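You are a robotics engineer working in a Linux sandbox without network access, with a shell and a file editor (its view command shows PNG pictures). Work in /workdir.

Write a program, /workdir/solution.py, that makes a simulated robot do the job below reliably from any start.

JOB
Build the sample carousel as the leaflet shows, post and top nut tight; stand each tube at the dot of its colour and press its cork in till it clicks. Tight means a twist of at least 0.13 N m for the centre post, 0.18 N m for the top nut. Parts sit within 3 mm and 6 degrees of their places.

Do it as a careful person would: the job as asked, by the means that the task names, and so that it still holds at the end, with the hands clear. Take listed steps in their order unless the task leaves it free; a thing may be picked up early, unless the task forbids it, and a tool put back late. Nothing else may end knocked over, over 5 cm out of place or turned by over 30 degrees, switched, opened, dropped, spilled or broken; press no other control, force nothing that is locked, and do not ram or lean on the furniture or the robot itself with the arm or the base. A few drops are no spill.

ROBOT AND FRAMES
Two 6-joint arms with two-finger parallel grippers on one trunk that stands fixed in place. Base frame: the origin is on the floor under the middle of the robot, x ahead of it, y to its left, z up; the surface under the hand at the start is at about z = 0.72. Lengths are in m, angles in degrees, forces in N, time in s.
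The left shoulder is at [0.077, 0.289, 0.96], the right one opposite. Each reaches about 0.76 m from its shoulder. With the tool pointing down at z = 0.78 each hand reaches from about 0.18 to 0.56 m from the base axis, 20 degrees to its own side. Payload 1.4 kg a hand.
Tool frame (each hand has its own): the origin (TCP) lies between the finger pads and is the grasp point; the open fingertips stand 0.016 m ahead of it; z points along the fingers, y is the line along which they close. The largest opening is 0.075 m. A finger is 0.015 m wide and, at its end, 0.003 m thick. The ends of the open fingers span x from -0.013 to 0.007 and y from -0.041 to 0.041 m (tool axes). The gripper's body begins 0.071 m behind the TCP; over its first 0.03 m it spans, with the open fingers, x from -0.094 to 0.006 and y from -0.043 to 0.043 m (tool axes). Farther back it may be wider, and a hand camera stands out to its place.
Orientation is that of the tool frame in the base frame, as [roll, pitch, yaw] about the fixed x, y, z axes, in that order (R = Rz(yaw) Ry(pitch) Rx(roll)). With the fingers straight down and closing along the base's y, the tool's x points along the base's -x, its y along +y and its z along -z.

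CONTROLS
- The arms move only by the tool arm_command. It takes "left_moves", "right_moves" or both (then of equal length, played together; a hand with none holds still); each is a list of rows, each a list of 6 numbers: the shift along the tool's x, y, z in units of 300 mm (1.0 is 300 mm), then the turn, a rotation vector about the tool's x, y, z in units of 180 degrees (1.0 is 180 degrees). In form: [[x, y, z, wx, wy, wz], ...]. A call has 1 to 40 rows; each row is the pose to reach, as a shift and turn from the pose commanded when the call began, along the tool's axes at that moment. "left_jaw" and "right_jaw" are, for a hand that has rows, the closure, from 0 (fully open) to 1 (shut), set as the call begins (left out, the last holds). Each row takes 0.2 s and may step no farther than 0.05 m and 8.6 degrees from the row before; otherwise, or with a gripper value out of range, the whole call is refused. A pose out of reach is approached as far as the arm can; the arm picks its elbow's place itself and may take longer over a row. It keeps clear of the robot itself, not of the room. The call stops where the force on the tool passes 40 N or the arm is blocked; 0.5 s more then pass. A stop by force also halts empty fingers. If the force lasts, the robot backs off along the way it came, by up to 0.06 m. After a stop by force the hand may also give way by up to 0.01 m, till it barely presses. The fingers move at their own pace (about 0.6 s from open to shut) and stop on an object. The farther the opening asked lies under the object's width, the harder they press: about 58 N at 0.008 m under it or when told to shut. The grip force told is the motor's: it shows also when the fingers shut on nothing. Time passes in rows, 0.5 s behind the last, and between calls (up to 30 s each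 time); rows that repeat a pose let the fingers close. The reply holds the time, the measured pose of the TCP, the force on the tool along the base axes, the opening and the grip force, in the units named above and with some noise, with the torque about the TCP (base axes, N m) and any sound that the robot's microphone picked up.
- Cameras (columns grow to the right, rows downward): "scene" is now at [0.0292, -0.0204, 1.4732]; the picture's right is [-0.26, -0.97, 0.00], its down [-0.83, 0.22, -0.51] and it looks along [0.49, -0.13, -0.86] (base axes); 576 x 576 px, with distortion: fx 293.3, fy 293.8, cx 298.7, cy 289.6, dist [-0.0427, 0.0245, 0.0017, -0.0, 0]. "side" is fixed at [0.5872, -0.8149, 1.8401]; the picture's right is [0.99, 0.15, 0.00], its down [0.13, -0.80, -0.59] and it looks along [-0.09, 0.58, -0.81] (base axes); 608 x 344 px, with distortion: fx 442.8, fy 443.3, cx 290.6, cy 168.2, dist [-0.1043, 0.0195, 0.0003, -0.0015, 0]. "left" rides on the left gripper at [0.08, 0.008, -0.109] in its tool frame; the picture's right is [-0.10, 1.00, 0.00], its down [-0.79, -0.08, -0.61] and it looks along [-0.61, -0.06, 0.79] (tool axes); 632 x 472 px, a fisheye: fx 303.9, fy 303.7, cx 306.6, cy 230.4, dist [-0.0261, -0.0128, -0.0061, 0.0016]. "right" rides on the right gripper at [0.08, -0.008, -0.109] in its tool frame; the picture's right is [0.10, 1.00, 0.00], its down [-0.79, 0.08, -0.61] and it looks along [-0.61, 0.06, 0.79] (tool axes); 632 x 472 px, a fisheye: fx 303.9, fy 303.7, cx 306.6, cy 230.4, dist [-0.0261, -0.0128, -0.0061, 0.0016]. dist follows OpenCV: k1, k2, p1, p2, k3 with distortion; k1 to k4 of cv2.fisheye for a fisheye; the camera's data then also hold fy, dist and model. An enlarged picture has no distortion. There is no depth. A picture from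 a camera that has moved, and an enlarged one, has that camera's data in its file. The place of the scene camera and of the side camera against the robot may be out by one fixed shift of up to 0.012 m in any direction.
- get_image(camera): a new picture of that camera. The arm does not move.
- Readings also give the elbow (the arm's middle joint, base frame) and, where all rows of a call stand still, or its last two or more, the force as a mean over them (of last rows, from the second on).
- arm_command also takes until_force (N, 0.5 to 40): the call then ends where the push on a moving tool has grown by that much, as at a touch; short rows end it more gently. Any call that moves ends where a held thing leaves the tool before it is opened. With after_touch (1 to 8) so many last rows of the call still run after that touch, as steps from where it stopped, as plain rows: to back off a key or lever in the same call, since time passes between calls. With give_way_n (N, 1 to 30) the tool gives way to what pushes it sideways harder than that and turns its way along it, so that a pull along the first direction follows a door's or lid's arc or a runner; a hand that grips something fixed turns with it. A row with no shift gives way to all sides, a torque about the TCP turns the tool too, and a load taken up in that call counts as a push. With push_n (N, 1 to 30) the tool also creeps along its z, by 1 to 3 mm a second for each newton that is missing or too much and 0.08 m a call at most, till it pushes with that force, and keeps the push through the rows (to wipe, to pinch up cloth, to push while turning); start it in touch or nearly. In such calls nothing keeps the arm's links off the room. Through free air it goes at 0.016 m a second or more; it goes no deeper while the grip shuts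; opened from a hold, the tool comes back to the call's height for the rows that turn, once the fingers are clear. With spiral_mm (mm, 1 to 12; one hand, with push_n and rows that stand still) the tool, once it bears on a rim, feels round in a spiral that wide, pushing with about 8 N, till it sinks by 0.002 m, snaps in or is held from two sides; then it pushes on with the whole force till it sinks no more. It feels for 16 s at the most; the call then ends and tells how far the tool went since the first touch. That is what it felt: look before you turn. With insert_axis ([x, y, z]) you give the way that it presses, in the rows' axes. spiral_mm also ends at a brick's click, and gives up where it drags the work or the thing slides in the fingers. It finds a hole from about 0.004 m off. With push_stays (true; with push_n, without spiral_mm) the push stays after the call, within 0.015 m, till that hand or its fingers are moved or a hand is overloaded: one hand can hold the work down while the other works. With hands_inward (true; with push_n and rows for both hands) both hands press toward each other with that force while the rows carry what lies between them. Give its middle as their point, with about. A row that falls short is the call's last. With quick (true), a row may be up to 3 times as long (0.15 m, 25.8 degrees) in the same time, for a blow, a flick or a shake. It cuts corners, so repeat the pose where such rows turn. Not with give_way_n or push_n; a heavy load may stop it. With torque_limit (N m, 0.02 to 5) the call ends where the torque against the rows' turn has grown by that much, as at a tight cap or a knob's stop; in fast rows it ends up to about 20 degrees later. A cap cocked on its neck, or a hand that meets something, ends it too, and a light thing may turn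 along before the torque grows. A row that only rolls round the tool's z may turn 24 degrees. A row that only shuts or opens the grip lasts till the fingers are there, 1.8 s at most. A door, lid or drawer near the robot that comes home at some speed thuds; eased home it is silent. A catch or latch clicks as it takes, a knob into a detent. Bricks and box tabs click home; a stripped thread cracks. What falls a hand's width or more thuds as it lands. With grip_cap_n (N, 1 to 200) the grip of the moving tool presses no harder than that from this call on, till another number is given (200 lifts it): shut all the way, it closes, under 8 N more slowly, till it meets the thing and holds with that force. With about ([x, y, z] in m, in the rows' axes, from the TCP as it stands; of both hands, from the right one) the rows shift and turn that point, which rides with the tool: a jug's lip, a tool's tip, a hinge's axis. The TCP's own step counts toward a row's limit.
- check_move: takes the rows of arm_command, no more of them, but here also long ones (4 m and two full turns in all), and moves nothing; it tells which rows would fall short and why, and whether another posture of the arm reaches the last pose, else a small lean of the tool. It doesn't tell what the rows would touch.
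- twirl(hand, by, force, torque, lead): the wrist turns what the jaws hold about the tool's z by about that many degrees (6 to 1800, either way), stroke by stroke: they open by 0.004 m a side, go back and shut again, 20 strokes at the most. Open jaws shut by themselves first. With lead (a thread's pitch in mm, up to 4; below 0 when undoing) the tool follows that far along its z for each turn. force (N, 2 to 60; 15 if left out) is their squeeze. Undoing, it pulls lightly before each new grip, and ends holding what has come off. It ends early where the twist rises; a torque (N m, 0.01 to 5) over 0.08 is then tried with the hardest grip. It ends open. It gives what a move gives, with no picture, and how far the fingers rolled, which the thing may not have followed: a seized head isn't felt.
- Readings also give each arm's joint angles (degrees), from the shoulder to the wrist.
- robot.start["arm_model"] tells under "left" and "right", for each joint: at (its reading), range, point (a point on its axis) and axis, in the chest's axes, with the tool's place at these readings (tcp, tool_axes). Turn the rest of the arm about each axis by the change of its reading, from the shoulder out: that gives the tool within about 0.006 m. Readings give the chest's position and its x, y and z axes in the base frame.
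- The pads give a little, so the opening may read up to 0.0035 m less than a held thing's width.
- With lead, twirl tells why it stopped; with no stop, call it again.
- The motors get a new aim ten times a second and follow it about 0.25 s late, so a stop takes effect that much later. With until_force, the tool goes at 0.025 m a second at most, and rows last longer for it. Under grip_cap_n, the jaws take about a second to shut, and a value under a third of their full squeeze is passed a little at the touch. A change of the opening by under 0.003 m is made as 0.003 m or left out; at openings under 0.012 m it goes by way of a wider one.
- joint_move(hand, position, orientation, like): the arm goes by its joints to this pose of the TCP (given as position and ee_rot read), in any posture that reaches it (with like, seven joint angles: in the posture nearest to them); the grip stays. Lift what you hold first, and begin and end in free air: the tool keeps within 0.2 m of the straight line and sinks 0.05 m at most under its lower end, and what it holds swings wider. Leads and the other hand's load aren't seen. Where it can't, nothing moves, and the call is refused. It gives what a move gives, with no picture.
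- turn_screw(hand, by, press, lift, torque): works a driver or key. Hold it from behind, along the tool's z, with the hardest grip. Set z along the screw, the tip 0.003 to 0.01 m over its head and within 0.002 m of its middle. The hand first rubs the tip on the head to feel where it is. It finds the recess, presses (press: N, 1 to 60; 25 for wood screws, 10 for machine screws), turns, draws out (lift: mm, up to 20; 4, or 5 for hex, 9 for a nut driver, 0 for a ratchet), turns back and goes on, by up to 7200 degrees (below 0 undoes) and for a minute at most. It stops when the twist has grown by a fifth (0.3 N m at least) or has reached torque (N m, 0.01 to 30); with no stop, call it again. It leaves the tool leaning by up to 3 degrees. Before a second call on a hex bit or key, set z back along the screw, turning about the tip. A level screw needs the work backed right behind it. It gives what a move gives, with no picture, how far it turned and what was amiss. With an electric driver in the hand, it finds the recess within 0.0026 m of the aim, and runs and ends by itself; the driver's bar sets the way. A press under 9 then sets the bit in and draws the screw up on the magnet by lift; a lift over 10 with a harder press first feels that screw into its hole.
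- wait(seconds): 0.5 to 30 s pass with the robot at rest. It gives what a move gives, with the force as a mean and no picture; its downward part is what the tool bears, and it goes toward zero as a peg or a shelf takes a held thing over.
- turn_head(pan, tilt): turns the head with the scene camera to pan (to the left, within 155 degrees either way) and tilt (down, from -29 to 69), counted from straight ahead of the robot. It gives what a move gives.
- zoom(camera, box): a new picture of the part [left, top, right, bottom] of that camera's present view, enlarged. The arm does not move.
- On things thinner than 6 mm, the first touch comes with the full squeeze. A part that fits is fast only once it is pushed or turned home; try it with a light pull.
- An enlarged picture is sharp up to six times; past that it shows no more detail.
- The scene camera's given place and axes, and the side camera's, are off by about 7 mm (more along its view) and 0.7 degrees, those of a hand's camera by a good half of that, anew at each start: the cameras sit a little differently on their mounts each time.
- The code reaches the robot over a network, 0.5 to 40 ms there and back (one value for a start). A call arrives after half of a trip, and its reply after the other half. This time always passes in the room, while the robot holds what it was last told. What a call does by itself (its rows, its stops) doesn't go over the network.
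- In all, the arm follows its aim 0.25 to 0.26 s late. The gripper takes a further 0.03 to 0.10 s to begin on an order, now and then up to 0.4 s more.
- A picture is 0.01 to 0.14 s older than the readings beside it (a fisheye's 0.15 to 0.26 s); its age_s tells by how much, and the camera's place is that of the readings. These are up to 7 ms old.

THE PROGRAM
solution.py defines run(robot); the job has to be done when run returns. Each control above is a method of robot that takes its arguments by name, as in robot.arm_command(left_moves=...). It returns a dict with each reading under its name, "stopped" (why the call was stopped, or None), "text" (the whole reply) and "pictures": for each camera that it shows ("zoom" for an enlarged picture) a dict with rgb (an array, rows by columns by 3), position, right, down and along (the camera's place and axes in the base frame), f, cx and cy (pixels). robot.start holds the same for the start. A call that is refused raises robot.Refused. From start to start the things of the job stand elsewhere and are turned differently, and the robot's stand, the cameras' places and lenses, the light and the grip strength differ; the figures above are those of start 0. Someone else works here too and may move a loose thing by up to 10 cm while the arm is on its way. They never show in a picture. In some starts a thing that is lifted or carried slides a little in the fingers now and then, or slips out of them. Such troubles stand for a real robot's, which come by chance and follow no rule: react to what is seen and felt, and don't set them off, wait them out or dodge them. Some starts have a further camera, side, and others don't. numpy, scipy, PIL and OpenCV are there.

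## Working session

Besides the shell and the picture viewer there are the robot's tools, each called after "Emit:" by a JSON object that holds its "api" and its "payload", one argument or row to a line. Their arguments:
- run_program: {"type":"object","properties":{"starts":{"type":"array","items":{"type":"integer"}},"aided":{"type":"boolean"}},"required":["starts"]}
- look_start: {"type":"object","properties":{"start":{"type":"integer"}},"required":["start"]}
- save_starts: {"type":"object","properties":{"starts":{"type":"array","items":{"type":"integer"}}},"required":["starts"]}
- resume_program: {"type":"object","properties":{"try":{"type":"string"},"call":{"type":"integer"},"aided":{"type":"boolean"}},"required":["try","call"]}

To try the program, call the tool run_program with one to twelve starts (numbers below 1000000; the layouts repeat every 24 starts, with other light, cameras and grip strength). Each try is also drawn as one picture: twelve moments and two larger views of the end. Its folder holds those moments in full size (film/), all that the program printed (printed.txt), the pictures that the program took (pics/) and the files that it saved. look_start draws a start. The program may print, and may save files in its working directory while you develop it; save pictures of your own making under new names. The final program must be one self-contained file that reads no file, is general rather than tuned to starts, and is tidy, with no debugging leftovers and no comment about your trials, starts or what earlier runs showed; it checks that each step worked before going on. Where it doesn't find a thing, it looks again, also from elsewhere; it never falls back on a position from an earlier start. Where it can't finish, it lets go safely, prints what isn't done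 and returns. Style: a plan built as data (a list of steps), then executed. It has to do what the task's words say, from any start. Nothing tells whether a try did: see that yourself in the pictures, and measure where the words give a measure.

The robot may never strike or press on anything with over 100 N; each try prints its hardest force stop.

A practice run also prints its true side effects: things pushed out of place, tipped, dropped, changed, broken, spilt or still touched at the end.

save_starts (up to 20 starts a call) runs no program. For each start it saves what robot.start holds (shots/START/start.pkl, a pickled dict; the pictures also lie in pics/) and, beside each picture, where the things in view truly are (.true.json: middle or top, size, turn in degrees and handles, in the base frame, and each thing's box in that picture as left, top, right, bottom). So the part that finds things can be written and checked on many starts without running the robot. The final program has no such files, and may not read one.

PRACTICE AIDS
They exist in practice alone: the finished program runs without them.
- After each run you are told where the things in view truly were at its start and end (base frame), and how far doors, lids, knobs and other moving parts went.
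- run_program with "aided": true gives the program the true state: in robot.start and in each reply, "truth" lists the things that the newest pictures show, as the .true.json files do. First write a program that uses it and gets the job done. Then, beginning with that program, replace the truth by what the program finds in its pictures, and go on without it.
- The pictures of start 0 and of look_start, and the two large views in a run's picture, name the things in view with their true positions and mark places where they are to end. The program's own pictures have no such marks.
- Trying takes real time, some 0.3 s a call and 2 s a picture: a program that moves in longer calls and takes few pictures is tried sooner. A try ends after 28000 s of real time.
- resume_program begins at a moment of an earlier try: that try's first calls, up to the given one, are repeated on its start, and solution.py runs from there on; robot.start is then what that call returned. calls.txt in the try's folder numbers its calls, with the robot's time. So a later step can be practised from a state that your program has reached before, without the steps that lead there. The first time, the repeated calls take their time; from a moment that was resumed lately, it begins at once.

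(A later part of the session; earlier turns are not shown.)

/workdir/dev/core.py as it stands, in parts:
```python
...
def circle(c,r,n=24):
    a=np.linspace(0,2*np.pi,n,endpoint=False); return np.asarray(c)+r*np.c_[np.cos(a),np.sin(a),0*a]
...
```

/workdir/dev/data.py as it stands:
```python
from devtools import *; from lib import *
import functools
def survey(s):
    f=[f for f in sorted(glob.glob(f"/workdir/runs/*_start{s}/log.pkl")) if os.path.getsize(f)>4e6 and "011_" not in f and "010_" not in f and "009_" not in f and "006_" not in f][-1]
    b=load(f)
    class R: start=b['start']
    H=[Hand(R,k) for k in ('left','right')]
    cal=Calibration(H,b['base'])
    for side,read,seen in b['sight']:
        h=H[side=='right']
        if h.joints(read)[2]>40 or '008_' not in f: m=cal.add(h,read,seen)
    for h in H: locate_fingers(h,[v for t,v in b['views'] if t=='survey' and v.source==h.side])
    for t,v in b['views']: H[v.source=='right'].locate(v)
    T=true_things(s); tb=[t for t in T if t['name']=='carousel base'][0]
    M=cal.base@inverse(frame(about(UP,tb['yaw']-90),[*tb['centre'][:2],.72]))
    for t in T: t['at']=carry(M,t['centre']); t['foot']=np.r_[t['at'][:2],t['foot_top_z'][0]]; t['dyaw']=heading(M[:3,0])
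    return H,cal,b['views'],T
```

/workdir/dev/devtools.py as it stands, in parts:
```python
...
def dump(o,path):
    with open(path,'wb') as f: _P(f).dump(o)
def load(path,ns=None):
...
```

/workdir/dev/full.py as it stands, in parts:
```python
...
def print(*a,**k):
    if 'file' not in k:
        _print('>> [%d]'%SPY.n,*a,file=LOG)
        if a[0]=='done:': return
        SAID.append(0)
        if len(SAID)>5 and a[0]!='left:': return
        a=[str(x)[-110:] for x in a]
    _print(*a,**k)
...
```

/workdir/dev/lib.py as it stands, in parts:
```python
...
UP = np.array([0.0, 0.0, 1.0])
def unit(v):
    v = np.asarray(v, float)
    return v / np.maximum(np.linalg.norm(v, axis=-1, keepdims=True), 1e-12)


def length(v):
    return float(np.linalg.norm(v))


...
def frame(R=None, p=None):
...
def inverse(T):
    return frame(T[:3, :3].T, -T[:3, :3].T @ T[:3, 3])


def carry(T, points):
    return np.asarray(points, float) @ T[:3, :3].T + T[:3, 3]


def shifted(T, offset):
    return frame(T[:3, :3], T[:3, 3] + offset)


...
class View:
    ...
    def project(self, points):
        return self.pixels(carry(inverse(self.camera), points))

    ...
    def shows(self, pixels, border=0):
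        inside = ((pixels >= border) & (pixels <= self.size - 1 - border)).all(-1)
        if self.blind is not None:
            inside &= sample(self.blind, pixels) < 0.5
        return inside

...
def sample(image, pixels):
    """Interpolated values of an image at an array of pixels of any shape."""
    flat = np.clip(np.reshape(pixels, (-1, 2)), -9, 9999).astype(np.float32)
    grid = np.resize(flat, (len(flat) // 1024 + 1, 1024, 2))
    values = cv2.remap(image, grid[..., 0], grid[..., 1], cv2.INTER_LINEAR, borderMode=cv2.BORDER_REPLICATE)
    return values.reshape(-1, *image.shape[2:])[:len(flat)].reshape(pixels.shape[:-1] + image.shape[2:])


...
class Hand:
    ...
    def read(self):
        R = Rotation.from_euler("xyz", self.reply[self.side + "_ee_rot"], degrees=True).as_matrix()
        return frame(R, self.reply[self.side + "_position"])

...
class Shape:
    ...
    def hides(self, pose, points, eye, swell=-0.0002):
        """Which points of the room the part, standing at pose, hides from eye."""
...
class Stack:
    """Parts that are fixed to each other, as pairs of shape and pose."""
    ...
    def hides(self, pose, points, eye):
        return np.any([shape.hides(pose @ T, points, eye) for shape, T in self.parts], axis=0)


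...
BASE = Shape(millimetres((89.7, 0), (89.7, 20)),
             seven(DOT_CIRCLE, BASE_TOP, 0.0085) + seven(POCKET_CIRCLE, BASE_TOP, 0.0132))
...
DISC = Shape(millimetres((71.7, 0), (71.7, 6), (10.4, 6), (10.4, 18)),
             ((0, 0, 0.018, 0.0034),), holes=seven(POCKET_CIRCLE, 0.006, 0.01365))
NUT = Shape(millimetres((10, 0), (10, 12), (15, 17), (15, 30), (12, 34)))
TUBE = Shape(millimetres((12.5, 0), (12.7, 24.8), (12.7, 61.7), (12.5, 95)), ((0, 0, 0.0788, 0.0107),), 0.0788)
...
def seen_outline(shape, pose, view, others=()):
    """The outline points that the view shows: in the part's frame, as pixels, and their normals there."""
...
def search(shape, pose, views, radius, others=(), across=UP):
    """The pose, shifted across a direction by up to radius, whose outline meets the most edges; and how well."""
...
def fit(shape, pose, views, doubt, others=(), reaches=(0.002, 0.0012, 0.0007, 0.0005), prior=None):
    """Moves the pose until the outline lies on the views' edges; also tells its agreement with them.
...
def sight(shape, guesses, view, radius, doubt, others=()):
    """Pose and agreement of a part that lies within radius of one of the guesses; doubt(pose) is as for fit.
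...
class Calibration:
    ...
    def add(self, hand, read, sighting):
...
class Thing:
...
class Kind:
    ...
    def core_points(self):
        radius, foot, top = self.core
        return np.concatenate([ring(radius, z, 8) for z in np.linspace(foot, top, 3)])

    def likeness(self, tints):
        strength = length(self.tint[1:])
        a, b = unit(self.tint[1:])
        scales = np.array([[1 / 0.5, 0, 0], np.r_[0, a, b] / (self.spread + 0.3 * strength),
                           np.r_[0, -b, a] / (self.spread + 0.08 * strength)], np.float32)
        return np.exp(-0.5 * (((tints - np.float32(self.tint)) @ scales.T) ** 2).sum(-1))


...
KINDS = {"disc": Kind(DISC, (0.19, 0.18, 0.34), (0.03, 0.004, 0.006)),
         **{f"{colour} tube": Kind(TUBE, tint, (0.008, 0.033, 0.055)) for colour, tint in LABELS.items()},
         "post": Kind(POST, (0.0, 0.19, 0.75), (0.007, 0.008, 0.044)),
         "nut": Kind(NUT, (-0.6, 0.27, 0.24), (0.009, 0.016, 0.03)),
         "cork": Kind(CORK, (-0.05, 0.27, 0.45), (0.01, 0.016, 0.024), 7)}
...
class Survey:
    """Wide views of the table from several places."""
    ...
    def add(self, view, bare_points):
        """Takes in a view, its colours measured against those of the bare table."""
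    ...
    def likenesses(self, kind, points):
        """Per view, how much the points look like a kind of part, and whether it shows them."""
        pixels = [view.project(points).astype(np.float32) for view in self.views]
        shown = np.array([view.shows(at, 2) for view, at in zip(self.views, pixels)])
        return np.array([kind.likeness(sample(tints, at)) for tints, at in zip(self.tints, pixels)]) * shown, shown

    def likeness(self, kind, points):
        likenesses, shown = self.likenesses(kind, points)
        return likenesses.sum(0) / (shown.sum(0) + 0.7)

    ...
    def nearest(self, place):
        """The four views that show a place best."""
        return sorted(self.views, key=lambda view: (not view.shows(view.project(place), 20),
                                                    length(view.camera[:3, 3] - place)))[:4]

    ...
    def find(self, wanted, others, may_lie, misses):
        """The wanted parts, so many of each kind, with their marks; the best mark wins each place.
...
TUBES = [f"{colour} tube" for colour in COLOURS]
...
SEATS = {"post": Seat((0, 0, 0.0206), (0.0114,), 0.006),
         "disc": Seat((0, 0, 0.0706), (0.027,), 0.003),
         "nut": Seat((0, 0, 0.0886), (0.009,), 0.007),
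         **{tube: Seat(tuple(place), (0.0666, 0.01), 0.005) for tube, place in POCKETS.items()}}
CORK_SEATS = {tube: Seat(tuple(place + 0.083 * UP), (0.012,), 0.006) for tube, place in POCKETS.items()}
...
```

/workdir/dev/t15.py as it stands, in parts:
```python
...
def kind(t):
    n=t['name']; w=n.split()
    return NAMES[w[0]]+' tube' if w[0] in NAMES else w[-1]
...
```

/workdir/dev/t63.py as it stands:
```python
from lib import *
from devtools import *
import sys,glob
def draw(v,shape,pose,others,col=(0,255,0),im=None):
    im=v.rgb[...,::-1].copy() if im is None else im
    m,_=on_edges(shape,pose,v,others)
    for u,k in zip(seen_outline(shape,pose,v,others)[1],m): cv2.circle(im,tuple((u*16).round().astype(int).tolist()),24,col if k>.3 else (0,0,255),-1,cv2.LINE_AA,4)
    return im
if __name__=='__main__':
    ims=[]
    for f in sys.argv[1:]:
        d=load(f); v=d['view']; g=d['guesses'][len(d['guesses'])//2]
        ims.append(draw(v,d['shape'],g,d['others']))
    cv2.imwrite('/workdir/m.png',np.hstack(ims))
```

View /workdir/m.png

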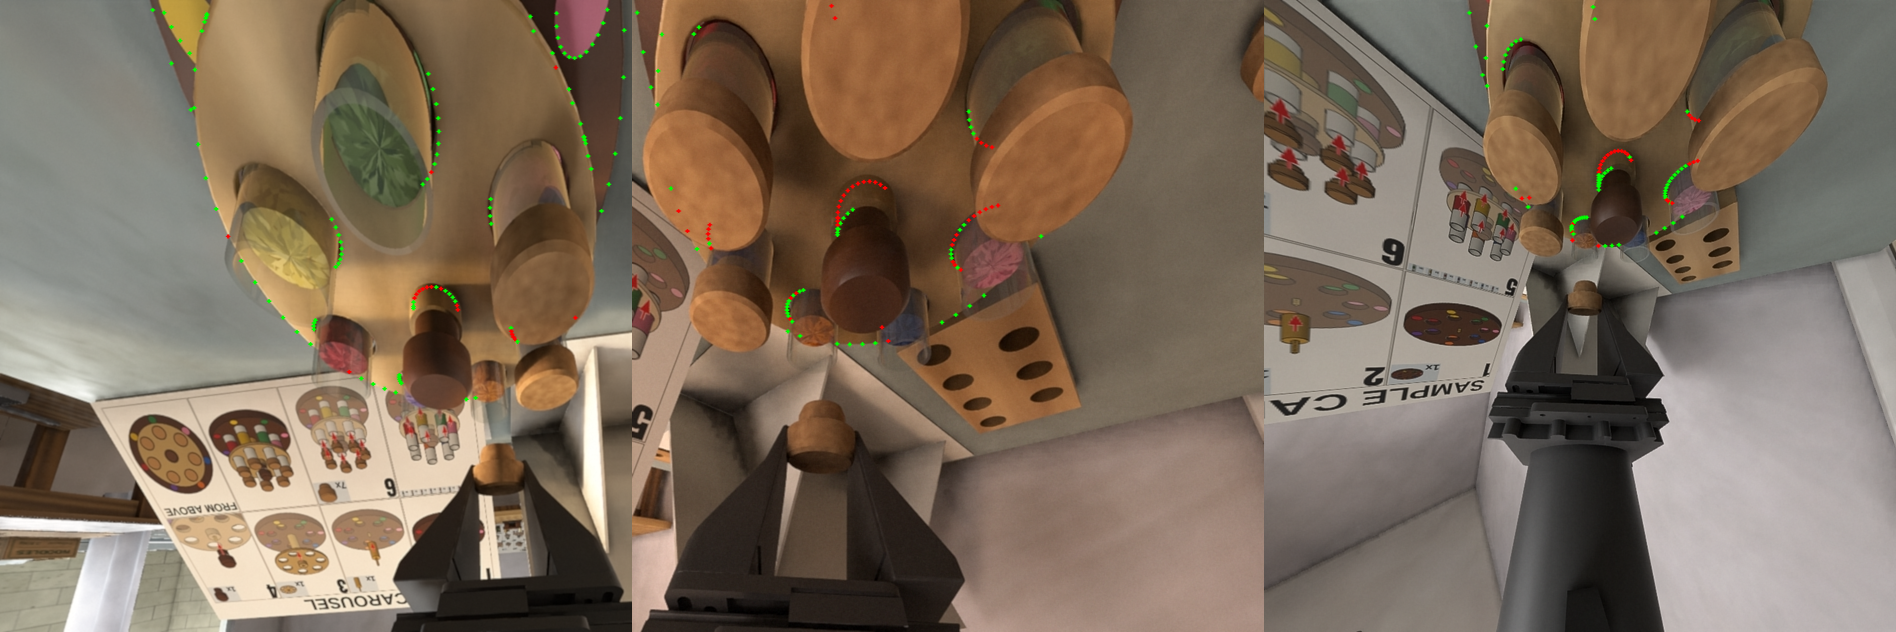

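```bash
cd /workdir/dev; cat > t65.py <<'EOF'
from t63 import *
import re
doubt=lambda _: [0.005] * 3 + [0.004, 0.004, 0.1]
W=(.008,.005,.003,.002,.0012,.0007,.0005)
rows=[]
for r in sys.argv[1:]:
  L=open(f'/workdir/runs/{r}/dev.log').read()
  for f in sorted(glob.glob(f'/workdir/runs/{r}/sg/*STACK_fits.pkl')):
    d=load(f); v=d['view']; g=d['guesses'][len(d['guesses'])//2]
    if sum(o.kind.endswith('tube') and o.placed for o in d['others'])<7 or not v.tool is not None or v.opening>.032: continue
    others=[o for o in d['others'] if o.kind!='nut']; S=Stack(d['shape'].parts+[(NUT,frame(p=SEATS['nut'].place))])
    p0,s0=sight(d['shape'],[g],v,.008,doubt,d['others'])
    p1,s1=sight(S,[g],v,.008,doubt,others)
    p2,s2=sight(S,[shifted(g,z*UP) for z in (0,-.002,.002,-.004,.004)],v,.008,doubt,others)
    p3,s3=fit(S,search(S,g,[v],.008,others,v.camera[:3,3]-g[:3,3])[0],[v],doubt(0),others,W,g)
    ck=[o for o in d['others'] if o.kind=='cork'][-1].place; seat=min(CORK_SEATS.values(),key=lambda s:length(carry(g,s.place)-ck)).place
    at=lambda p:((carry(p,seat)-carry(p3,seat))*1e3)
    rows.append([s0,s1,s2,s3,*(length(at(p)[:2]) for p in (p0,p1,p2))])
    if min(s0,s1,s2,s3)<.45: print(r,f[-19:-15],'%.2f %.2f %.2f %.2f'%(s0,s1,s2,s3),*(at(p).round(1) for p in (p0,p1,p2)),flush=True)
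rows=np.array(rows); print(len(rows),rows.mean(0),np.percentile(rows[:,:4],5,axis=0),np.percentile(rows[:,4:],95,axis=0))
EOF
(python3 t65.py 030_start{96,98,99,101,102,103,104,105,106,107} > /tmp/a.txt &  python3 t65.py 029_start{85,87,88,91,93,94} 028_start{73,78,79,82} > /tmp/b.txt; wait); cat /tmp/a.txt /tmp/b.txt
```

```text
030_start98 0721 0.53 0.41 0.46 0.49 [ 0.5  2.4 -0.5] [-0.4  0.8 -0.8] [-1.1  0.4  0.7]
030_start104 0820 -0.06 0.41 0.41 0.48 [1.4 2.2 0.4] [-0.2  1.6  0.3] [-0.2  1.6  0.3]
030_start107 0755 0.75 0.42 0.68 0.66 [0.2 0.1 0.1] [0.  3.  1.2] [-0.  -0.  -0.2]
143 [0.7104 0.6328 0.6418 0.6464 0.3848 0.207  0.1687] [0.5871 0.4885 0.524  0.5368] [0.9356 0.8235 0.5475]
029_start85 1084 0.35 0.47 0.47 0.51 [0.9 0.1 0.3] [ 0.4 -0.6 -0.4] [ 0.4 -0.6 -0.4]
029_start87 1029 0.40 0.47 0.47 0.48 [ 0.6 -0.5  1. ] [-0.2 -0.3  0.4] [-0.2 -0.3  0.4]
029_start88 0937 0.70 0.33 0.47 0.51 [ 0.1 -0.4  1.4] [-2.2  0.5  2.8] [ 0.7 -0.1 -0.3]
029_start91 0866 0.29 0.57 0.57 0.55 [-1.8 -0.1  1.7] [0.1 0.1 0.2] [0.1 0.1 0.2]
029_start91 0872 0.49 0.28 0.40 0.41 [0.2 0.3 1.1] [-1.2  1.6  1.2] [ 0.1  0.1 -0. ]
029_start91 0895 0.20 0.38 0.38 0.38 [0.3 0.2 0.4] [-0.1 -0.2 -0. ] [-0.1 -0.2 -0. ]
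029_start91 0960 0.35 0.32 0.37 0.37 [0.  0.2 0.4] [-0.8  0.9  0.5] [ 0.4 -1.8 -1.1]
029_start91 0987 0.34 0.47 0.47 0.48 [ 0.8 -0.  -0.3] [ 0.2 -0.  -0.2] [ 0.2 -0.  -0.2]
029_start93 0962 0.24 0.43 0.43 0.43 [-0.1 -0.   0.7] [ 0. -0. -0.] [ 0. -0. -0.]
029_start93 1030 0.27 0.32 0.32 0.32 [ 0.2 -1.   0.9] [-0.1 -0.1  0. ] [-0.1 -0.1  0. ]
029_start93 1087 0.41 0.48 0.48 0.56 [-1.2 -0.2  0.3] [-0.7 -0.5 -0.1] [-0.7 -0.5 -0.1]
028_start73 0851 0.28 0.51 0.51 0.51 [1.  1.3 0. ] [-0.   0.1 -0. ] [-0.   0.1 -0. ]
028_start78 0707 0.37 0.44 0.44 0.44 [ 0.5 -0.   0.4] [-0.  0.  0.] [-0.  0.  0.]
028_start78 0713 0.45 0.54 0.54 0.54 [ 0.6 -0.3  0.1] [ 0.1 -0.1 -0. ] [ 0.1 -0.1 -0. ]
028_start78 0764 0.36 0.43 0.43 0.43 [ 0.3 -0.1  0.2] [0. 0. 0.] [0. 0. 0.]
028_start78 0770 0.41 0.44 0.44 0.46 [ 0.4 -0.2 -0. ] [-0.2  0.1  0. ] [-0.2  0.1  0. ]
028_start78 0795 0.23 0.32 0.32 0.60 [ 3.5 -1.3 -0.5] [ 3.4 -1.5 -0.4] [ 3.4 -1.5 -0.4]
028_start79 0823 0.52 0.44 0.49 0.48 [-1.2  0.8  2.2] [-1.  -0.6  1. ] [-0.1  0.8  0.1]
028_start79 0832 0.34 0.26 0.49 0.26 [0.4 1.3 2.9] [ 0.2 -1.1  0.8] [ 1.8  2.1 -0.5]
028_start82 0815 0.73 0.48 0.48 0.45 [0.4 0.4 1.4] [-0.3 -0.3  0.1] [-0.3 -0.3  0.1]
028_start82 0870 0.31 0.33 0.33 0.34 [1.1 0.8 1. ] [-0.1  0.3 -0. ] [-0.1  0.3 -0. ]
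028_start82 0897 0.41 0.36 0.36 0.36 [0.9 1.2 0.9] [-0.1  0.2 -0.1] [-0.1  0.2 -0.1]
028_start82 0924 0.44 0.34 0.34 0.38 [0.7 1.7 0.9] [-0.3  0.7 -0. ] [-0.3  0.7 -0. ]
028_start82 0939 0.60 0.27 0.34 0.34 [ 0.1 -0.3  1.6] [-0.9 -0.5  0.4] [ 0.6 -0.4 -0.1]
151 [0.664  0.5906 0.6008 0.602  0.4381 0.2468 0.2386] [0.3386 0.3366 0.3929 0.3942] [1.3051 1.1443 0.8176]
```

```bash
cd /workdir && cat > dev/t66.py <<'EOF'
import glob,re,sys,collections,numpy as np
S=[];Y=[]
for r in sorted(sum((glob.glob('/workdir/runs/%s_*'%a) for a in sys.argv[1:]),[])):
    try: L=open(r+'/dev.log').read().split('\n')
    except: continue
    best=collections.OrderedDict(); lean=''
    for l in L:
        m=re.search(r'pick (.*) at .*axis \[(.*)\]: (\w+) lean (\S+)',l)
        if m: lean=m[1][:3]+m[3][0]+m[4]
        m=re.search(r'\[(\d+)\] fit STACK_fits (\S+) .* moved \[(.*)\]',l)
        if m:
            b=best.setdefault(int(m[1]),[lean]); b.append((float(m[2]),round(float(m[3].split()[5])-(24 if len(b)>1 else 0))))
        m=re.search(r'fit DISC_on_ca (\S+) ',l)
    for k,v in best.items():
        s,y=max(v[1:])
        if abs(y)>5:
            S.append(s)
            if s<.55: print(r[14:],k,v)
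print(len(S),np.percentile(S,[1,5,20,50]))
EOF
python3 dev/t66.py 028 029 030 | grep -v start89
```

```text
029_start91 895 ['corr32', (0.2, 0), (0.23, -24), (0.21, -24)]
20 [0.0119 0.0195 0.05   0.775 ]
```

```bash
cd /workdir/dev; cat > t67.py <<'EOF'
"""false positives at empty seats; disc yaw against base"""
from t63 import *
import collections
R=collections.defaultdict(list)
for r in sys.argv[1:]:
  for f in sorted(glob.glob(f'/workdir/runs/{r}/sg/*STACK_fits.pkl')):
    d=load(f); v=d['view']; g=d['pose']
    if d['share']<.45 or v.opening<.033 or any(o.kind=='cork' and o.placed for o in d['others']): continue
    fixed=[Thing('x',s,g@T) for s,T in d['shape'].parts]; placed={o.kind:o for o in d['others'] if o.placed}
    n=len(fixed)
    kinds=(['post'] if 'post' not in placed and n==1 else ['disc'] if n==1 else ['nut'] if 'nut' not in placed else [t for t in TUBES if t not in placed])
    for k in kinds:
        sh=KINDS[k].shape; guess=g@frame(p=SEATS[k].place); others=fixed+[o for o in d['others'] if o.kind!=k]
        doubt = [0.001, 0.001, 0.002, 0.015, 0.015, 0.05 if sh is DISC else 1e-6]
        p,s=sight(sh,[shifted(guess,z*UP) for z in (0,-.002,-.004)],v,.003,lambda _:doubt,others)
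        R[k[-4:]].append(s)
        if s>.2: print(r,f[-19:-15],k,'%.2f'%s,(carry(inverse(guess),p[:3,3])*1e3).round(1),flush=True)
for k,v in R.items(): print(k,len(v),np.percentile(v,[50,90,99,100]))
EOF
(python3 t67.py 030_start{96,97,98,99,101} > /tmp/a.txt &  python3 t67.py 030_start{102,103,104,105,106,107} > /tmp/b.txt; wait); tail -25 /tmp/a.txt; tail -25 /tmp/b.txt; cd ..; grep -h "fit TUBE_on_ca" runs/030_*/dev.log | awk '{print $4}' | sort -n | awk '{a[NR]=$1} END{print NR,a[1],a[2],a[3],a[int(NR*.05)],a[int(NR*.2)],a[int(NR*.5)]}'
```

```text
030_start99 0326 red tube 0.26 [-0.3  2.1 -2.2]
030_start99 0373 red tube 0.23 [ 0.1  2.2 -2.3]
030_start99 0420 red tube 0.26 [-0.4  2.2 -2. ]
030_start99 0420 purple tube 0.21 [ 0.4  1.4 -5.5]
030_start99 0467 red tube 0.24 [-0.4  2.  -2.3]
030_start99 0467 purple tube 0.20 [ 0.1  1.7 -5.3]
030_start99 0567 green tube 0.20 [ 1.7 -1.1 -5.4]
030_start99 0567 pink tube 0.25 [ 1.4 -0.1 -4.5]
030_start99 0573 red tube 0.23 [ 0.6  1.7 -6.2]
030_start99 0628 green tube 0.20 [ 1.2 -0.8 -2.3]
030_start101 0325 red tube 0.25 [-1.   0.2 -2.3]
030_start101 0325 orange tube 0.25 [-1.1  1.  -0.3]
030_start101 0379 purple tube 0.22 [-2.3  1.5 -1.6]
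030_start101 0379 orange tube 0.25 [-0.9  1.2 -1.1]
030_start101 0434 red tube 0.24 [-1.2 -0.2 -1.9]
030_start101 0434 orange tube 0.27 [-1.   1.3 -0.7]
030_start101 0485 purple tube 0.20 [-1.   0.1  0.7]
030_start101 0485 orange tube 0.27 [-0.6  0.6 -0.9]
030_start101 0485 blue tube 0.23 [-0.5  0.9 -5.8]
030_start101 0616 red tube 0.28 [ 0.8  2.5 -0. ]
030_start101 0664 green tube 0.21 [-0.5  1.9 -5.8]
030_start101 0664 red tube 0.21 [ 1.   0.  -1.3]
disc 22 [0.0226 0.0504 0.0766 0.0826]
nut 5 [0.0871 0.1669 0.1882 0.1905]
tube 323 [0.11   0.2448 0.6443 0.6554]
030_start105 0500 green tube 0.21 [ 2.9 -1.2 -3.7]
030_start106 0278 green tube 0.22 [ 2.3  2.2 -1.6]
030_start106 0278 yellow tube 0.21 [ 1.8  1.3 -2.8]
030_start106 0527 green tube 0.31 [ 2.7  1.4 -1. ]
030_start106 0527 yellow tube 0.21 [ 2.3 -1.  -3.5]
030_start107 0291 purple tube 0.20 [ 0.8  1.3 -0.9]
030_start107 0294 red tube 0.21 [-1.7  0.1 -2.1]
030_start107 0294 blue tube 0.23 [-0.9  0.8 -5.9]
030_start107 0348 red tube 0.22 [-1.5 -0.2 -2.3]
030_start107 0348 orange tube 0.24 [-1.5  0.4 -1.9]
030_start107 0348 blue tube 0.22 [-0.8  0.7 -6. ]
030_start107 0402 red tube 0.24 [-0.8  0.4 -4.1]
030_start107 0402 orange tube 0.21 [-1.3  1.2 -1.5]
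030_start107 0458 red tube 0.21 [-1.4 -0.5 -2.8]
030_start107 0458 purple tube 0.23 [-1.7 -0.5  1.3]
030_start107 0458 orange tube 0.25 [-1.7  0.1 -1.8]
030_start107 0458 blue tube 0.24 [-1.4  0.7 -3.5]
030_start107 0503 green tube 0.21 [ 0.1  1.6 -3.7]
030_start107 0503 red tube 0.22 [ 1.   0.6 -2.1]
030_start107 0534 orange tube 0.24 [ 1.   0.3 -2.1]
030_start107 0583 red tube 0.22 [ 1.   0.6 -5.7]
030_start107 0610 red tube 0.22 [-2.6  2.1 -3.5]
disc 20 [-0.006   0.0431  0.0659  0.0696]
nut 6 [0.0517 0.0736 0.0742 0.0743]
tube 363 [0.1301 0.2268 0.5473 0.66  ]
157 0.00 0.00 0.00 0.09 0.28 0.42
```

```bash
cd /workdir && cat > dev/t68.py <<'EOF'
import glob,re,sys,collections,numpy as np
C=collections.defaultdict(list)
for r in sorted(sum((glob.glob('/workdir/runs/%s_*'%a) for a in sys.argv[1:]),[])):
    try: L=open(r+'/dev.log').read().split('\n')
    except: continue
    seen=set()
    for l in L:
        if l.startswith('  found'):
            for m in re.finditer(r'(\w{3}) (\d+) \[(.*?)\]( lying)?',l):
                C[m[1]+(m[4] or '')].append(int(m[2]))
                if int(m[2])<12 and (m[1],m[2]) not in seen: print(r[14:],m[0]); seen.add((m[1],m[2]))
for k,v in C.items(): print(k,len(v),np.percentile(v,[0,5,50]))
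EOF
python3 dev/t68.py 028 029 030; grep -h "fit DISC_on_ca" runs/030_*/dev.log | head -30 | cut -c1-120; grep -h -B1 "done: stand the .* tube" runs/030_*/dev.log | grep on_ca | awk '{print $4}' | sort -n | tr '\n' ' '
```

```text
029_start87 gre 10 [564 163]
029_start87 dis 7 [ 497 -330]
029_start87 dis 10 [ 504 -346]
029_start87 dis 6 [ 965 -353]
029_start87 gre 8 [563 162]
030_start104 gre 6 [668  21]
030_start97 blu 4 [ 882 -127]
cor 529 [52. 57. 63.]
dis 51 [ 6.  12.5 68. ]
nut 51 [39. 43. 51.]
pos lying 41 [15. 18. 35.]
pur 52 [13.  17.1 32. ]
ora 60 [15.  20.  37.5]
pin 52 [21.  24.1 34.5]
blu 54 [ 4.   21.65 29.  ]
gre 55 [ 6.  12.1 17. ]
yel 53 [12.  19.2 28. ]
red 54 [14. 15. 22.]
pos 4 [37. 37. 40.]
blu lying 3 [4. 4. 4.]
  [293] fit DISC_on_ca 0.79 at [ 433.8 -182.2  789.9] moved [ 0.3  0.8 -0.  -0.1 -0.  -0. ]
  [298] fit DISC_on_ca 0.75 at [ 434.3 -181.9  790.2] moved [-0.2  0.  -0.1 -0.2 -0.2  0.1]
  [270] fit DISC_on_ca 0.81 at [420.6 -50.8 789.2] moved [-0.1 -0.5  0.1 -0.1 -0.1 -0. ]
  [275] fit DISC_on_ca 0.74 at [420.8 -50.3 789.8] moved [-0.1  0.1 -0.2 -0.6 -0.5 -0. ]
  [297] fit DISC_on_ca 0.80 at [403.5 -51.4 789.3] moved [ 0.3  1.3  0.4 -0.2 -0.3  0.4]
  [302] fit DISC_on_ca 0.74 at [403.8 -51.6 790.2] moved [-0.1 -0.  -0.1  0.2 -0.2  0. ]
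  [260] fit DISC_on_ca 0.75 at [467.5 -65.5 789.7] moved [-0.1  0.6  0.4  0.   0.2 -0.1]
  [265] fit DISC_on_ca 0.70 at [468.  -65.7 790.5] moved [ 0.1 -0.1 -0.1  0.5  0.4  0. ]
  [267] fit DISC_on_ca 0.78 at [353.1 152.4 789.5] moved [-1.   0.1  0.7 -0.1  0.1  0.1]
  [272] fit DISC_on_ca 0.76 at [354.1 152.3 789.1] moved [-0.1  0.  -0.2 -0.3 -0.1  0. ]
  [248] fit DISC_on_ca 0.66 at [529.6 -64.  790. ] moved [-0.6 -0.3 -0.3  0.1 -0.1  0.1]
  [253] fit DISC_on_ca 0.66 at [530.5 -63.8 790.8] moved [-0.1  0.1 -0.3 -0.5 -0.7  0. ]
  [262] fit DISC_on_ca 0.78 at [ 446.4 -138.7  789.9] moved [-0.2 -0.2 -0.3 -0.1 -0.2 -0.3]
  [267] fit DISC_on_ca 0.78 at [ 446.3 -138.7  790.9] moved [ 0.  -0.  -0.2 -0.3  0.3 -0. ]
  [287] fit DISC_on_ca 0.83 at [ 461.7 -145.2  790.3] moved [1.  0.3 0.3 0.1 0.1 0. ]
  [292] fit DISC_on_ca 0.77 at [ 461.8 -144.9  790.8] moved [ 0.1 -0.  -0.   0.   0.1 -0. ]
  [277] fit DISC_on_ca 0.74 at [486.9  22.9 789.3] moved [-0.2  0.6  0.8  0.  -0.   0.2]
  [282] fit DISC_on_ca 0.72 at [487.9  22.5 789.9] moved [ 0.  -0.2 -0.2  0.8 -0.1 -0. ]
  [250] fit DISC_on_ca 0.70 at [519.7 -55.9 789. ] moved [-0.1  0.   0.4  0.  -0.  -0.1]
  [255] fit DISC_on_ca 0.77 at [520.1 -55.3 790.2] moved [-0.1 -0.  -0.1 -0.  -0.4  0. ]
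  [292] fit DISC_on_ca 0.74 at [470.2 -12.1 788.6] moved [ 0.5 -0.3 -0.4 -0.   0.1  0.1]
  [297] fit DISC_on_ca 0.71 at [470.5 -11.6 790.1] moved [ 0.   0.2 -0.3 -0.8 -0.3 -0. ]
0.26 0.29 0.31 0.31 0.32 0.32 0.32 0.33 0.34 0.34 0.37 0.37 0.39 0.39 0.39 0.40 0.40 0.40 0.40 0.41 0.41 0.41 0.41 0.42 0.42 0.42 0.43 0.44 0.44 0.46 0.46 0.46 0.47 0.47 0.48 0.48 0.49 0.49 0.49 0.49 0.49 0.49 0.50 0.50 0.50 0.50 0.51 0.51 0.51 0.52 0.52 0.52 0.52 0.53 0.54 0.55 0.56 0.57 0.57 0.57 0.57 0.58 0.59 0.59 0.60 0.61 0.62 0.62 0.62 0.63 0.63 0.63 0.65 0.65 0.66 0.68 
```

```bash
cd /workdir && grep -h "found\|pick green" runs/030_start104/dev.log | cut -c1-420; grep -h "found\|pick green" runs/029_start87/dev.log | cut -c1-420; ls runs/030_start104/sv; cat dev/t55.py
```

```text
  found cor 68 [447 165], cor 63 [270 -43], cor 61 [351  74], cor 61 [296   7], cor 59 [416  91], nut 59 [ 306 -121], cor 58 [ 241 -104], cor 57 [507 145], dis 56 [ 226 -266], ora 38 [739 206], pos 26 [ 397 -171] lying, yel 24 [594 177], pin 21 [592  75], red 15 [705  57], pur 14 [566 224], blu 13 [612  18], gre 6 [668  21]
 [582] pick green tube at [668  21 720] axis [ 0. -0.  1.]: left lean 68 az -18 mark 11
 [603] pick green tube at [ 272 -239  720] axis [-0. -0.  1.]: right lean 16 az 119 mark 16
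  found cor 57 [269 -43], cor 57 [295   7], cor 57 [522 200], cor 57 [416  90], cor 56 [351  73]
  found cor 69 [ 343 -125], cor 64 [371 -46], cor 64 [ 353 -181], cor 61 [382  47], cor 61 [ 373 -292], cor 60 [429 242], cor 58 [432 180], pos 51 [ 557 -200], nut 50 [ 495 -209], ora 42 [505 331], yel 39 [395 119], pin 29 [505 141], blu 22 [559 112], red 22 [567 213], pur 18 [532 386], gre 10 [564 163], dis 7 [ 497 -330]
  found cor 66 [ 343 -125], cor 64 [ 352 -180], cor 61 [371 -46], cor 61 [ 373 -292], cor 61 [429 242], cor 61 [381  47], cor 57 [431 180], nut 50 [ 494 -208], ora 42 [504 330], yel 39 [394 120], pin 34 [504 141], blu 25 [559 112], red 23 [566 211], pur 22 [531 385], gre 14 [563 161], dis 10 [ 504 -346]
  found cor 65 [371 -46], cor 62 [382  47], cor 60 [429 241], cor 60 [ 373 -291], cor 58 [ 342 -125], cor 57 [ 353 -180], cor 55 [431 180], nut 52 [ 495 -209], ora 40 [505 331], yel 34 [394 120], pin 28 [506 142], blu 21 [558 111], red 21 [568 212], pur 16 [532 387], gre 14 [564 163], dis 6 [ 965 -353]
  found cor 65 [ 342 -126], cor 63 [371 -46], cor 60 [ 373 -292], cor 60 [382  47], cor 60 [429 242], cor 58 [ 353 -180], cor 57 [431 180], nut 49 [ 495 -209], ora 41 [505 331], yel 35 [394 121], pin 29 [504 141], red 22 [567 212], blu 22 [559 112], pur 19 [533 387], dis 15 [ 504 -348], gre 8 [563 162]
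 [756] pick green tube at [563 162 723] axis [-0.    0.01  1.  ]: left lean 32 az 349 mark 14
0086.pkl
0861.pkl
"""disc in saved first surveys"""
from devtools import *; from lib import *; import time
for r in sorted(glob.glob('/workdir/runs/02[89]_*'))[int(sys.argv[1])::2]:
    if not glob.glob(r+"/sv/*.pkl"): continue
    f=sorted(glob.glob(r+'/sv/*.pkl'))[0]; d=load(f,globals()); t0=time.time()
    S=Survey(d['views'],d['base']); base=Thing('base',BASE,d['base'],True)
    o=sorted(S.options('disc',False,[base]),key=lambda x:-x[0])
    g=[load(x,globals()) for x in sorted(glob.glob(r+'/sg/*DISC_recog*'))]; g=[x for x in g if x['share']>.25]
    if not g: continue
    g=g[0]
    print(r[-7:],' '.join('%.2f:%.0fmm'%(m,1e3*length((t.place-g['pose'][:3,3])[:2])) for m,t in o[:4]),'old %.0f'%(1e3*length((g['guesses'][0]-g['pose'])[:2,3])),'%.0fs'%(time.time()-t0),flush=True)
```

```bash
cd /workdir/dev; cat > t69.py <<'EOF'
from t63 import *
from t15 import kind
f=sys.argv[1]; d=load(f,globals()); S=Survey(d['views'],d['base']); base=Thing('base',BASE,d['base'],True)
found=S.find({k:v.count for k,v in KINDS.items()},[base],{'post'},[])
rows=[]
for t,m in found:
    if t.shape is not TUBE: continue
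    K=KINDS[t.kind]; near=S.nearest(t.place); e=search(TUBE,t.pose,near,.0008,[base])[1]
    pts=carry(t.pose,K.core_points()); l,sh=S.likenesses(K,pts)
    print(t.kind,(t.place*1e3).round(),'mark %.2f edges %.2f like %.2f'%(m,e,S.likeness(K,pts).mean()),(l.sum(1)/(sh.sum(1)+1e-6)).round(2)[sh.any(1)])
    if t.kind.split()[0] in sys.argv[2:]:
        row=[]
        for v,ti in zip(S.views,S.tints):
            c=v.project(carry(t.pose,.045*UP))
            if not v.shows(c,3): continue
            print('    tint',sample(ti,c[None])[0].round(2),K.tint,'d %.2f'%length(v.camera[:3,3]-t.place))
            M=np.float32([[4,0,110-4*c[0]],[0,4,130-4*c[1]]]); im=cv2.warpAffine(v.rgb[...,::-1].copy(),M,(220,260),flags=cv2.INTER_CUBIC)
            for u in seen_outline(TUBE,t.pose,v)[1][::3]: cv2.circle(im,tuple((M@np.r_[u,1]).round().astype(int).tolist()),1,(0,255,0),-1)
            row.append(im)
        rows.append(np.hstack((row+[0*row[0]]*7)[:7]))
cv2.imwrite('/workdir/m.png',np.vstack(rows))
EOF
python3 t69.py ../runs/030_start104/sv/0086.pkl green blue purple
```

```text
orange tube [739. 206. 720.] mark 0.39 edges 0.52 like 0.55 [0.71 0.55 0.82 0.62 0.74 0.55 0.64 0.69]
yellow tube [594. 177. 720.] mark 0.24 edges 0.48 like 0.26 [0.29 0.3  0.33 0.31 0.3  0.29 0.23 0.25]
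pink tube [592.  75. 723.] mark 0.21 edges 0.36 like 0.35 [0.11 0.14 0.57 0.31 0.61 0.3  0.65 0.28]
red tube [705.  57. 720.] mark 0.16 edges 0.36 like 0.19 [0.26 0.3  0.27 0.1  0.01 0.39 0.14]
purple tube [566. 224. 720.] mark 0.14 edges 0.46 like 0.10 [0.08 0.11 0.08 0.13 0.08 0.1  0.17 0.06]
    tint [ 0.19  0.51 -0.36] (-0.3, 0.33, -0.42) d 0.55
    tint [ 0.21  0.41 -0.3 ] (-0.3, 0.33, -0.42) d 0.52
    tint [ 0.06  0.28 -0.14] (-0.3, 0.33, -0.42) d 0.47
    tint [ 0.32  0.4  -0.32] (-0.3, 0.33, -0.42) d 0.50
    tint [ 0.43  0.51 -0.37] (-0.3, 0.33, -0.42) d 0.73
    tint [ 0.39  0.48 -0.38] (-0.3, 0.33, -0.42) d 0.71
    tint [ 0.36  0.46 -0.4 ] (-0.3, 0.33, -0.42) d 0.58
blue tube [612.  18. 723.] mark 0.13 edges 0.30 like 0.20 [0.36 0.33 0.28 0.29 0.13 0.09 0.14 0.13]
    tint [-0.23 -0.54 -0.77] (-0.65, -0.38, -0.72) d 0.60
    tint [-0.51 -0.39 -0.65] (-0.65, -0.38, -0.72) d 0.55
    tint [-0.03 -0.49 -0.73] (-0.65, -0.38, -0.72) d 0.51
    tint [-0.09 -0.58 -0.8 ] (-0.65, -0.38, -0.72) d 0.55
    tint [ 0.14 -0.64 -0.82] (-0.65, -0.38, -0.72) d 0.61
    tint [ 0.26 -0.65 -0.83] (-0.65, -0.38, -0.72) d 0.57
    tint [ 0.16 -0.61 -0.82] (-0.65, -0.38, -0.72) d 0.52
    tint [ 0.19 -0.63 -0.81] (-0.65, -0.38, -0.72) d 0.55
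green tube [668.  21. 720.] mark 0.07 edges 0.26 like 0.06 [0.09 0.06 0.09 0.02 0.09 0.08 0.07 0.04]
    tint [-0.47 -0.51  0.42] (-0.85, -0.38, 0.29) d 0.63
    tint [-0.72 -0.42  0.46] (-0.85, -0.38, 0.29) d 0.58
    tint [-0.1  -0.26  0.26] (-0.85, -0.38, 0.29) d 0.55
    tint [-0.19 -0.14  0.13] (-0.85, -0.38, 0.29) d 0.59
    tint [-0.08 -0.58  0.39] (-0.85, -0.38, 0.29) d 0.65
    tint [-0.03 -0.61  0.41] (-0.85, -0.38, 0.29) d 0.60
    tint [-0.12 -0.52  0.37] (-0.85, -0.38, 0.29) d 0.56
    tint [ 0.04 -0.36  0.22] (-0.85, -0.38, 0.29) d 0.59
```

View /workdir/m.png

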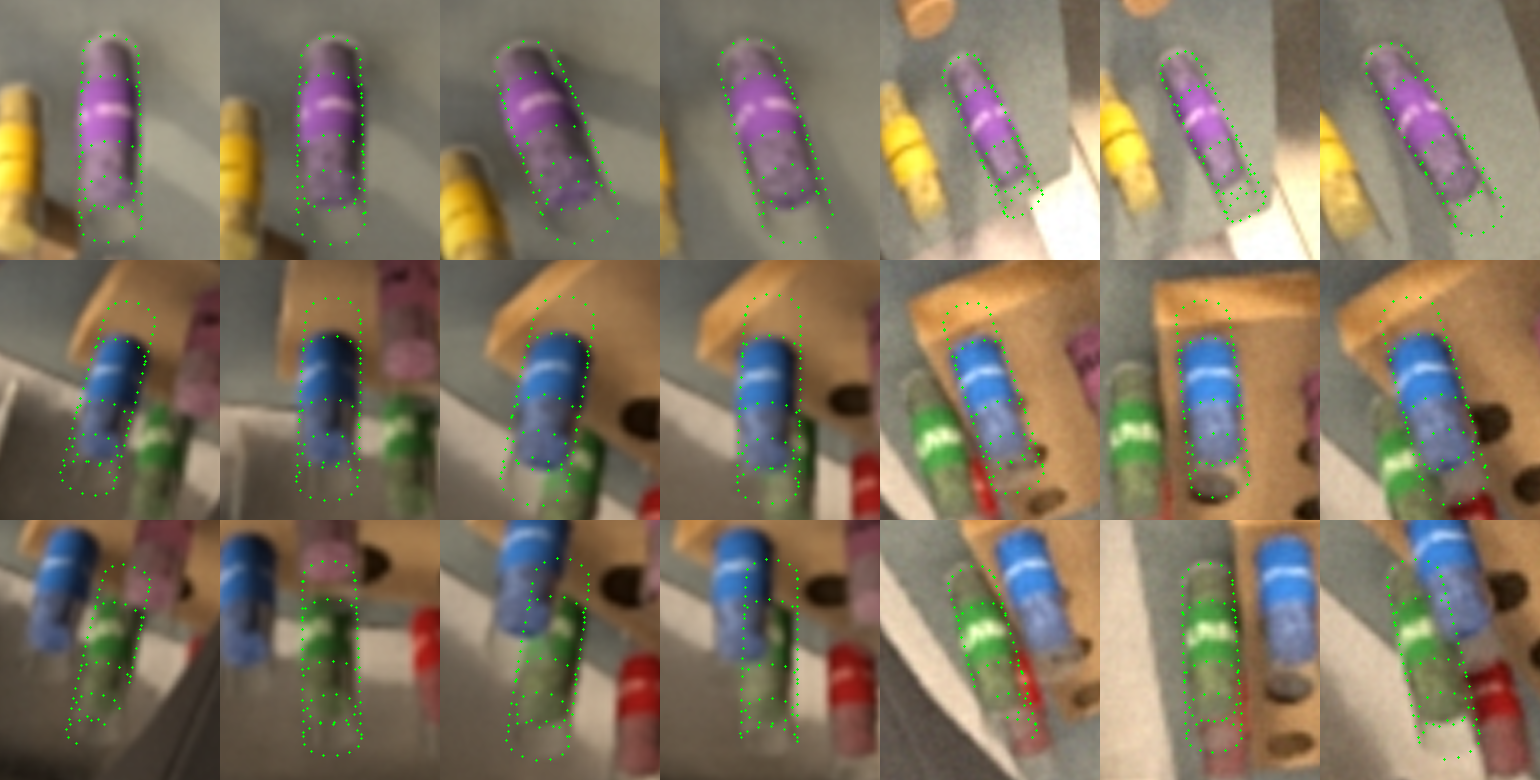

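```bash
cd /workdir/dev; cat > t70.py <<'EOF'
"""tints of the parts in all saved first surveys"""
from t63 import *
out=[]
for r in sorted(glob.glob('/workdir/runs/02[89]_*')+glob.glob('/workdir/runs/030_*'))[int(sys.argv[1])::2]:
    if not glob.glob(r+"/sv/*.pkl"): continue
    f=sorted(glob.glob(r+'/sv/*.pkl'))[0]; d=load(f,globals()); S=Survey(d['views'],d['base']); base=Thing('base',BASE,d['base'],True)
    found=S.find({k:v.count for k,v in KINDS.items()},[base],{'post'},[])
    for t,m in found:
        K=KINDS[t.kind]; pts=carry(t.pose,K.core_points()); T=[]
        for v,ti in zip(S.views,S.tints):
            px=v.project(pts); ok=v.shows(px,2)
            for o,_ in found:
                if o is not t: ok&=~o.shape.hides(o.pose,pts,v.camera[:3,3],.002)
            T.append(sample(ti,px)[ok])
        out.append((r[14:],t.kind,m,t.pose,np.concatenate(T)))
pickle.dump(out,open(f'/tmp/tints{sys.argv[1]}.pkl','wb'))
EOF
(python3 t70.py 0 & python3 t70.py 1; wait); python3 - <<'EOF'
import pickle,numpy as np,sys
sys.path.insert(0,'.'); from lib import *
np.set_printoptions(precision=2,suppress=True,linewidth=160)
D=sum((pickle.load(open(f'/tmp/tints{i}.pkl','rb')) for i in (0,1)),[])
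for k,K in KINDS.items():
    M=np.array([np.median(x[4],0) for x in D if x[1]==k and len(x[4])]); a,b=unit(K.tint[1:]); rot=np.array([[1,0,0],[0,a,b],[0,-b,a]])
    R=(M-K.tint)@rot.T; L=[K.likeness(x[4]).mean() for x in D if x[1]==k and len(x[4])]
    print('%-12s'%k,len(M),np.array(K.tint),'mean',M.mean(0),'resid min',R.min(0),'max',R.max(0),'like',np.percentile(L,[0,10,50]))
EOF
```

```text
disc         34 [0.19 0.18 0.34] mean [0.2  0.17 0.31] resid min [-0.12 -0.19 -0.02] max [0.21 0.06 0.08] like [0.35 0.72 0.87]
green tube   34 [-0.85 -0.38  0.29] mean [-0.9  -0.21  0.25] resid min [-0.28 -0.26 -0.18] max [ 0.8  -0.1   0.03] like [0.08 0.2  0.28]
yellow tube  34 [-0.3   0.19  1.05] mean [-0.51  0.2   1.07] resid min [-0.63 -0.33 -0.08] max [0.66 0.27 0.04] like [0.23 0.29 0.43]
red tube     34 [-0.85  0.9   0.45] mean [-0.98  0.81  0.48] resid min [-0.37 -0.44 -0.01] max [0.39 0.16 0.13] like [0.26 0.32 0.45]
purple tube  34 [-0.3   0.33 -0.42] mean [-0.49  0.26 -0.37] resid min [-0.52 -0.21 -0.11] max [ 0.61 -0.04  0.14] like [0.1  0.36 0.52]
orange tube  34 [-0.5   0.58  1.15] mean [-0.59  0.53  0.92] resid min [-0.5  -0.34 -0.09] max [ 0.4  -0.12 -0.01] like [0.32 0.43 0.6 ]
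blue tube    34 [-0.65 -0.38 -0.72] mean [-0.72 -0.31 -0.62] resid min [-0.33 -0.32 -0.04] max [0.78 0.   0.09] like [0.22 0.42 0.55]
pink tube    34 [-0.05  0.43  0.03] mean [-0.31  0.45  0.04] resid min [-0.6  -0.06 -0.06] max [0.21 0.08 0.09] like [0.39 0.44 0.58]
post         34 [0.   0.19 0.75] mean [-0.18  0.2   0.74] resid min [-0.52 -0.21 -0.05] max [0.03 0.14 0.01] like [0.41 0.48 0.56]
nut          34 [-0.6   0.27  0.24] mean [-0.62  0.27  0.25] resid min [-0.23 -0.07 -0.01] max [0.12 0.08 0.03] like [0.49 0.52 0.63]
cork         238 [-0.05  0.27  0.45] mean [-0.12  0.27  0.45] resid min [-0.35 -0.05 -0.02] max [0.29 0.1  0.01] like [0.72 0.86 0.91]
```

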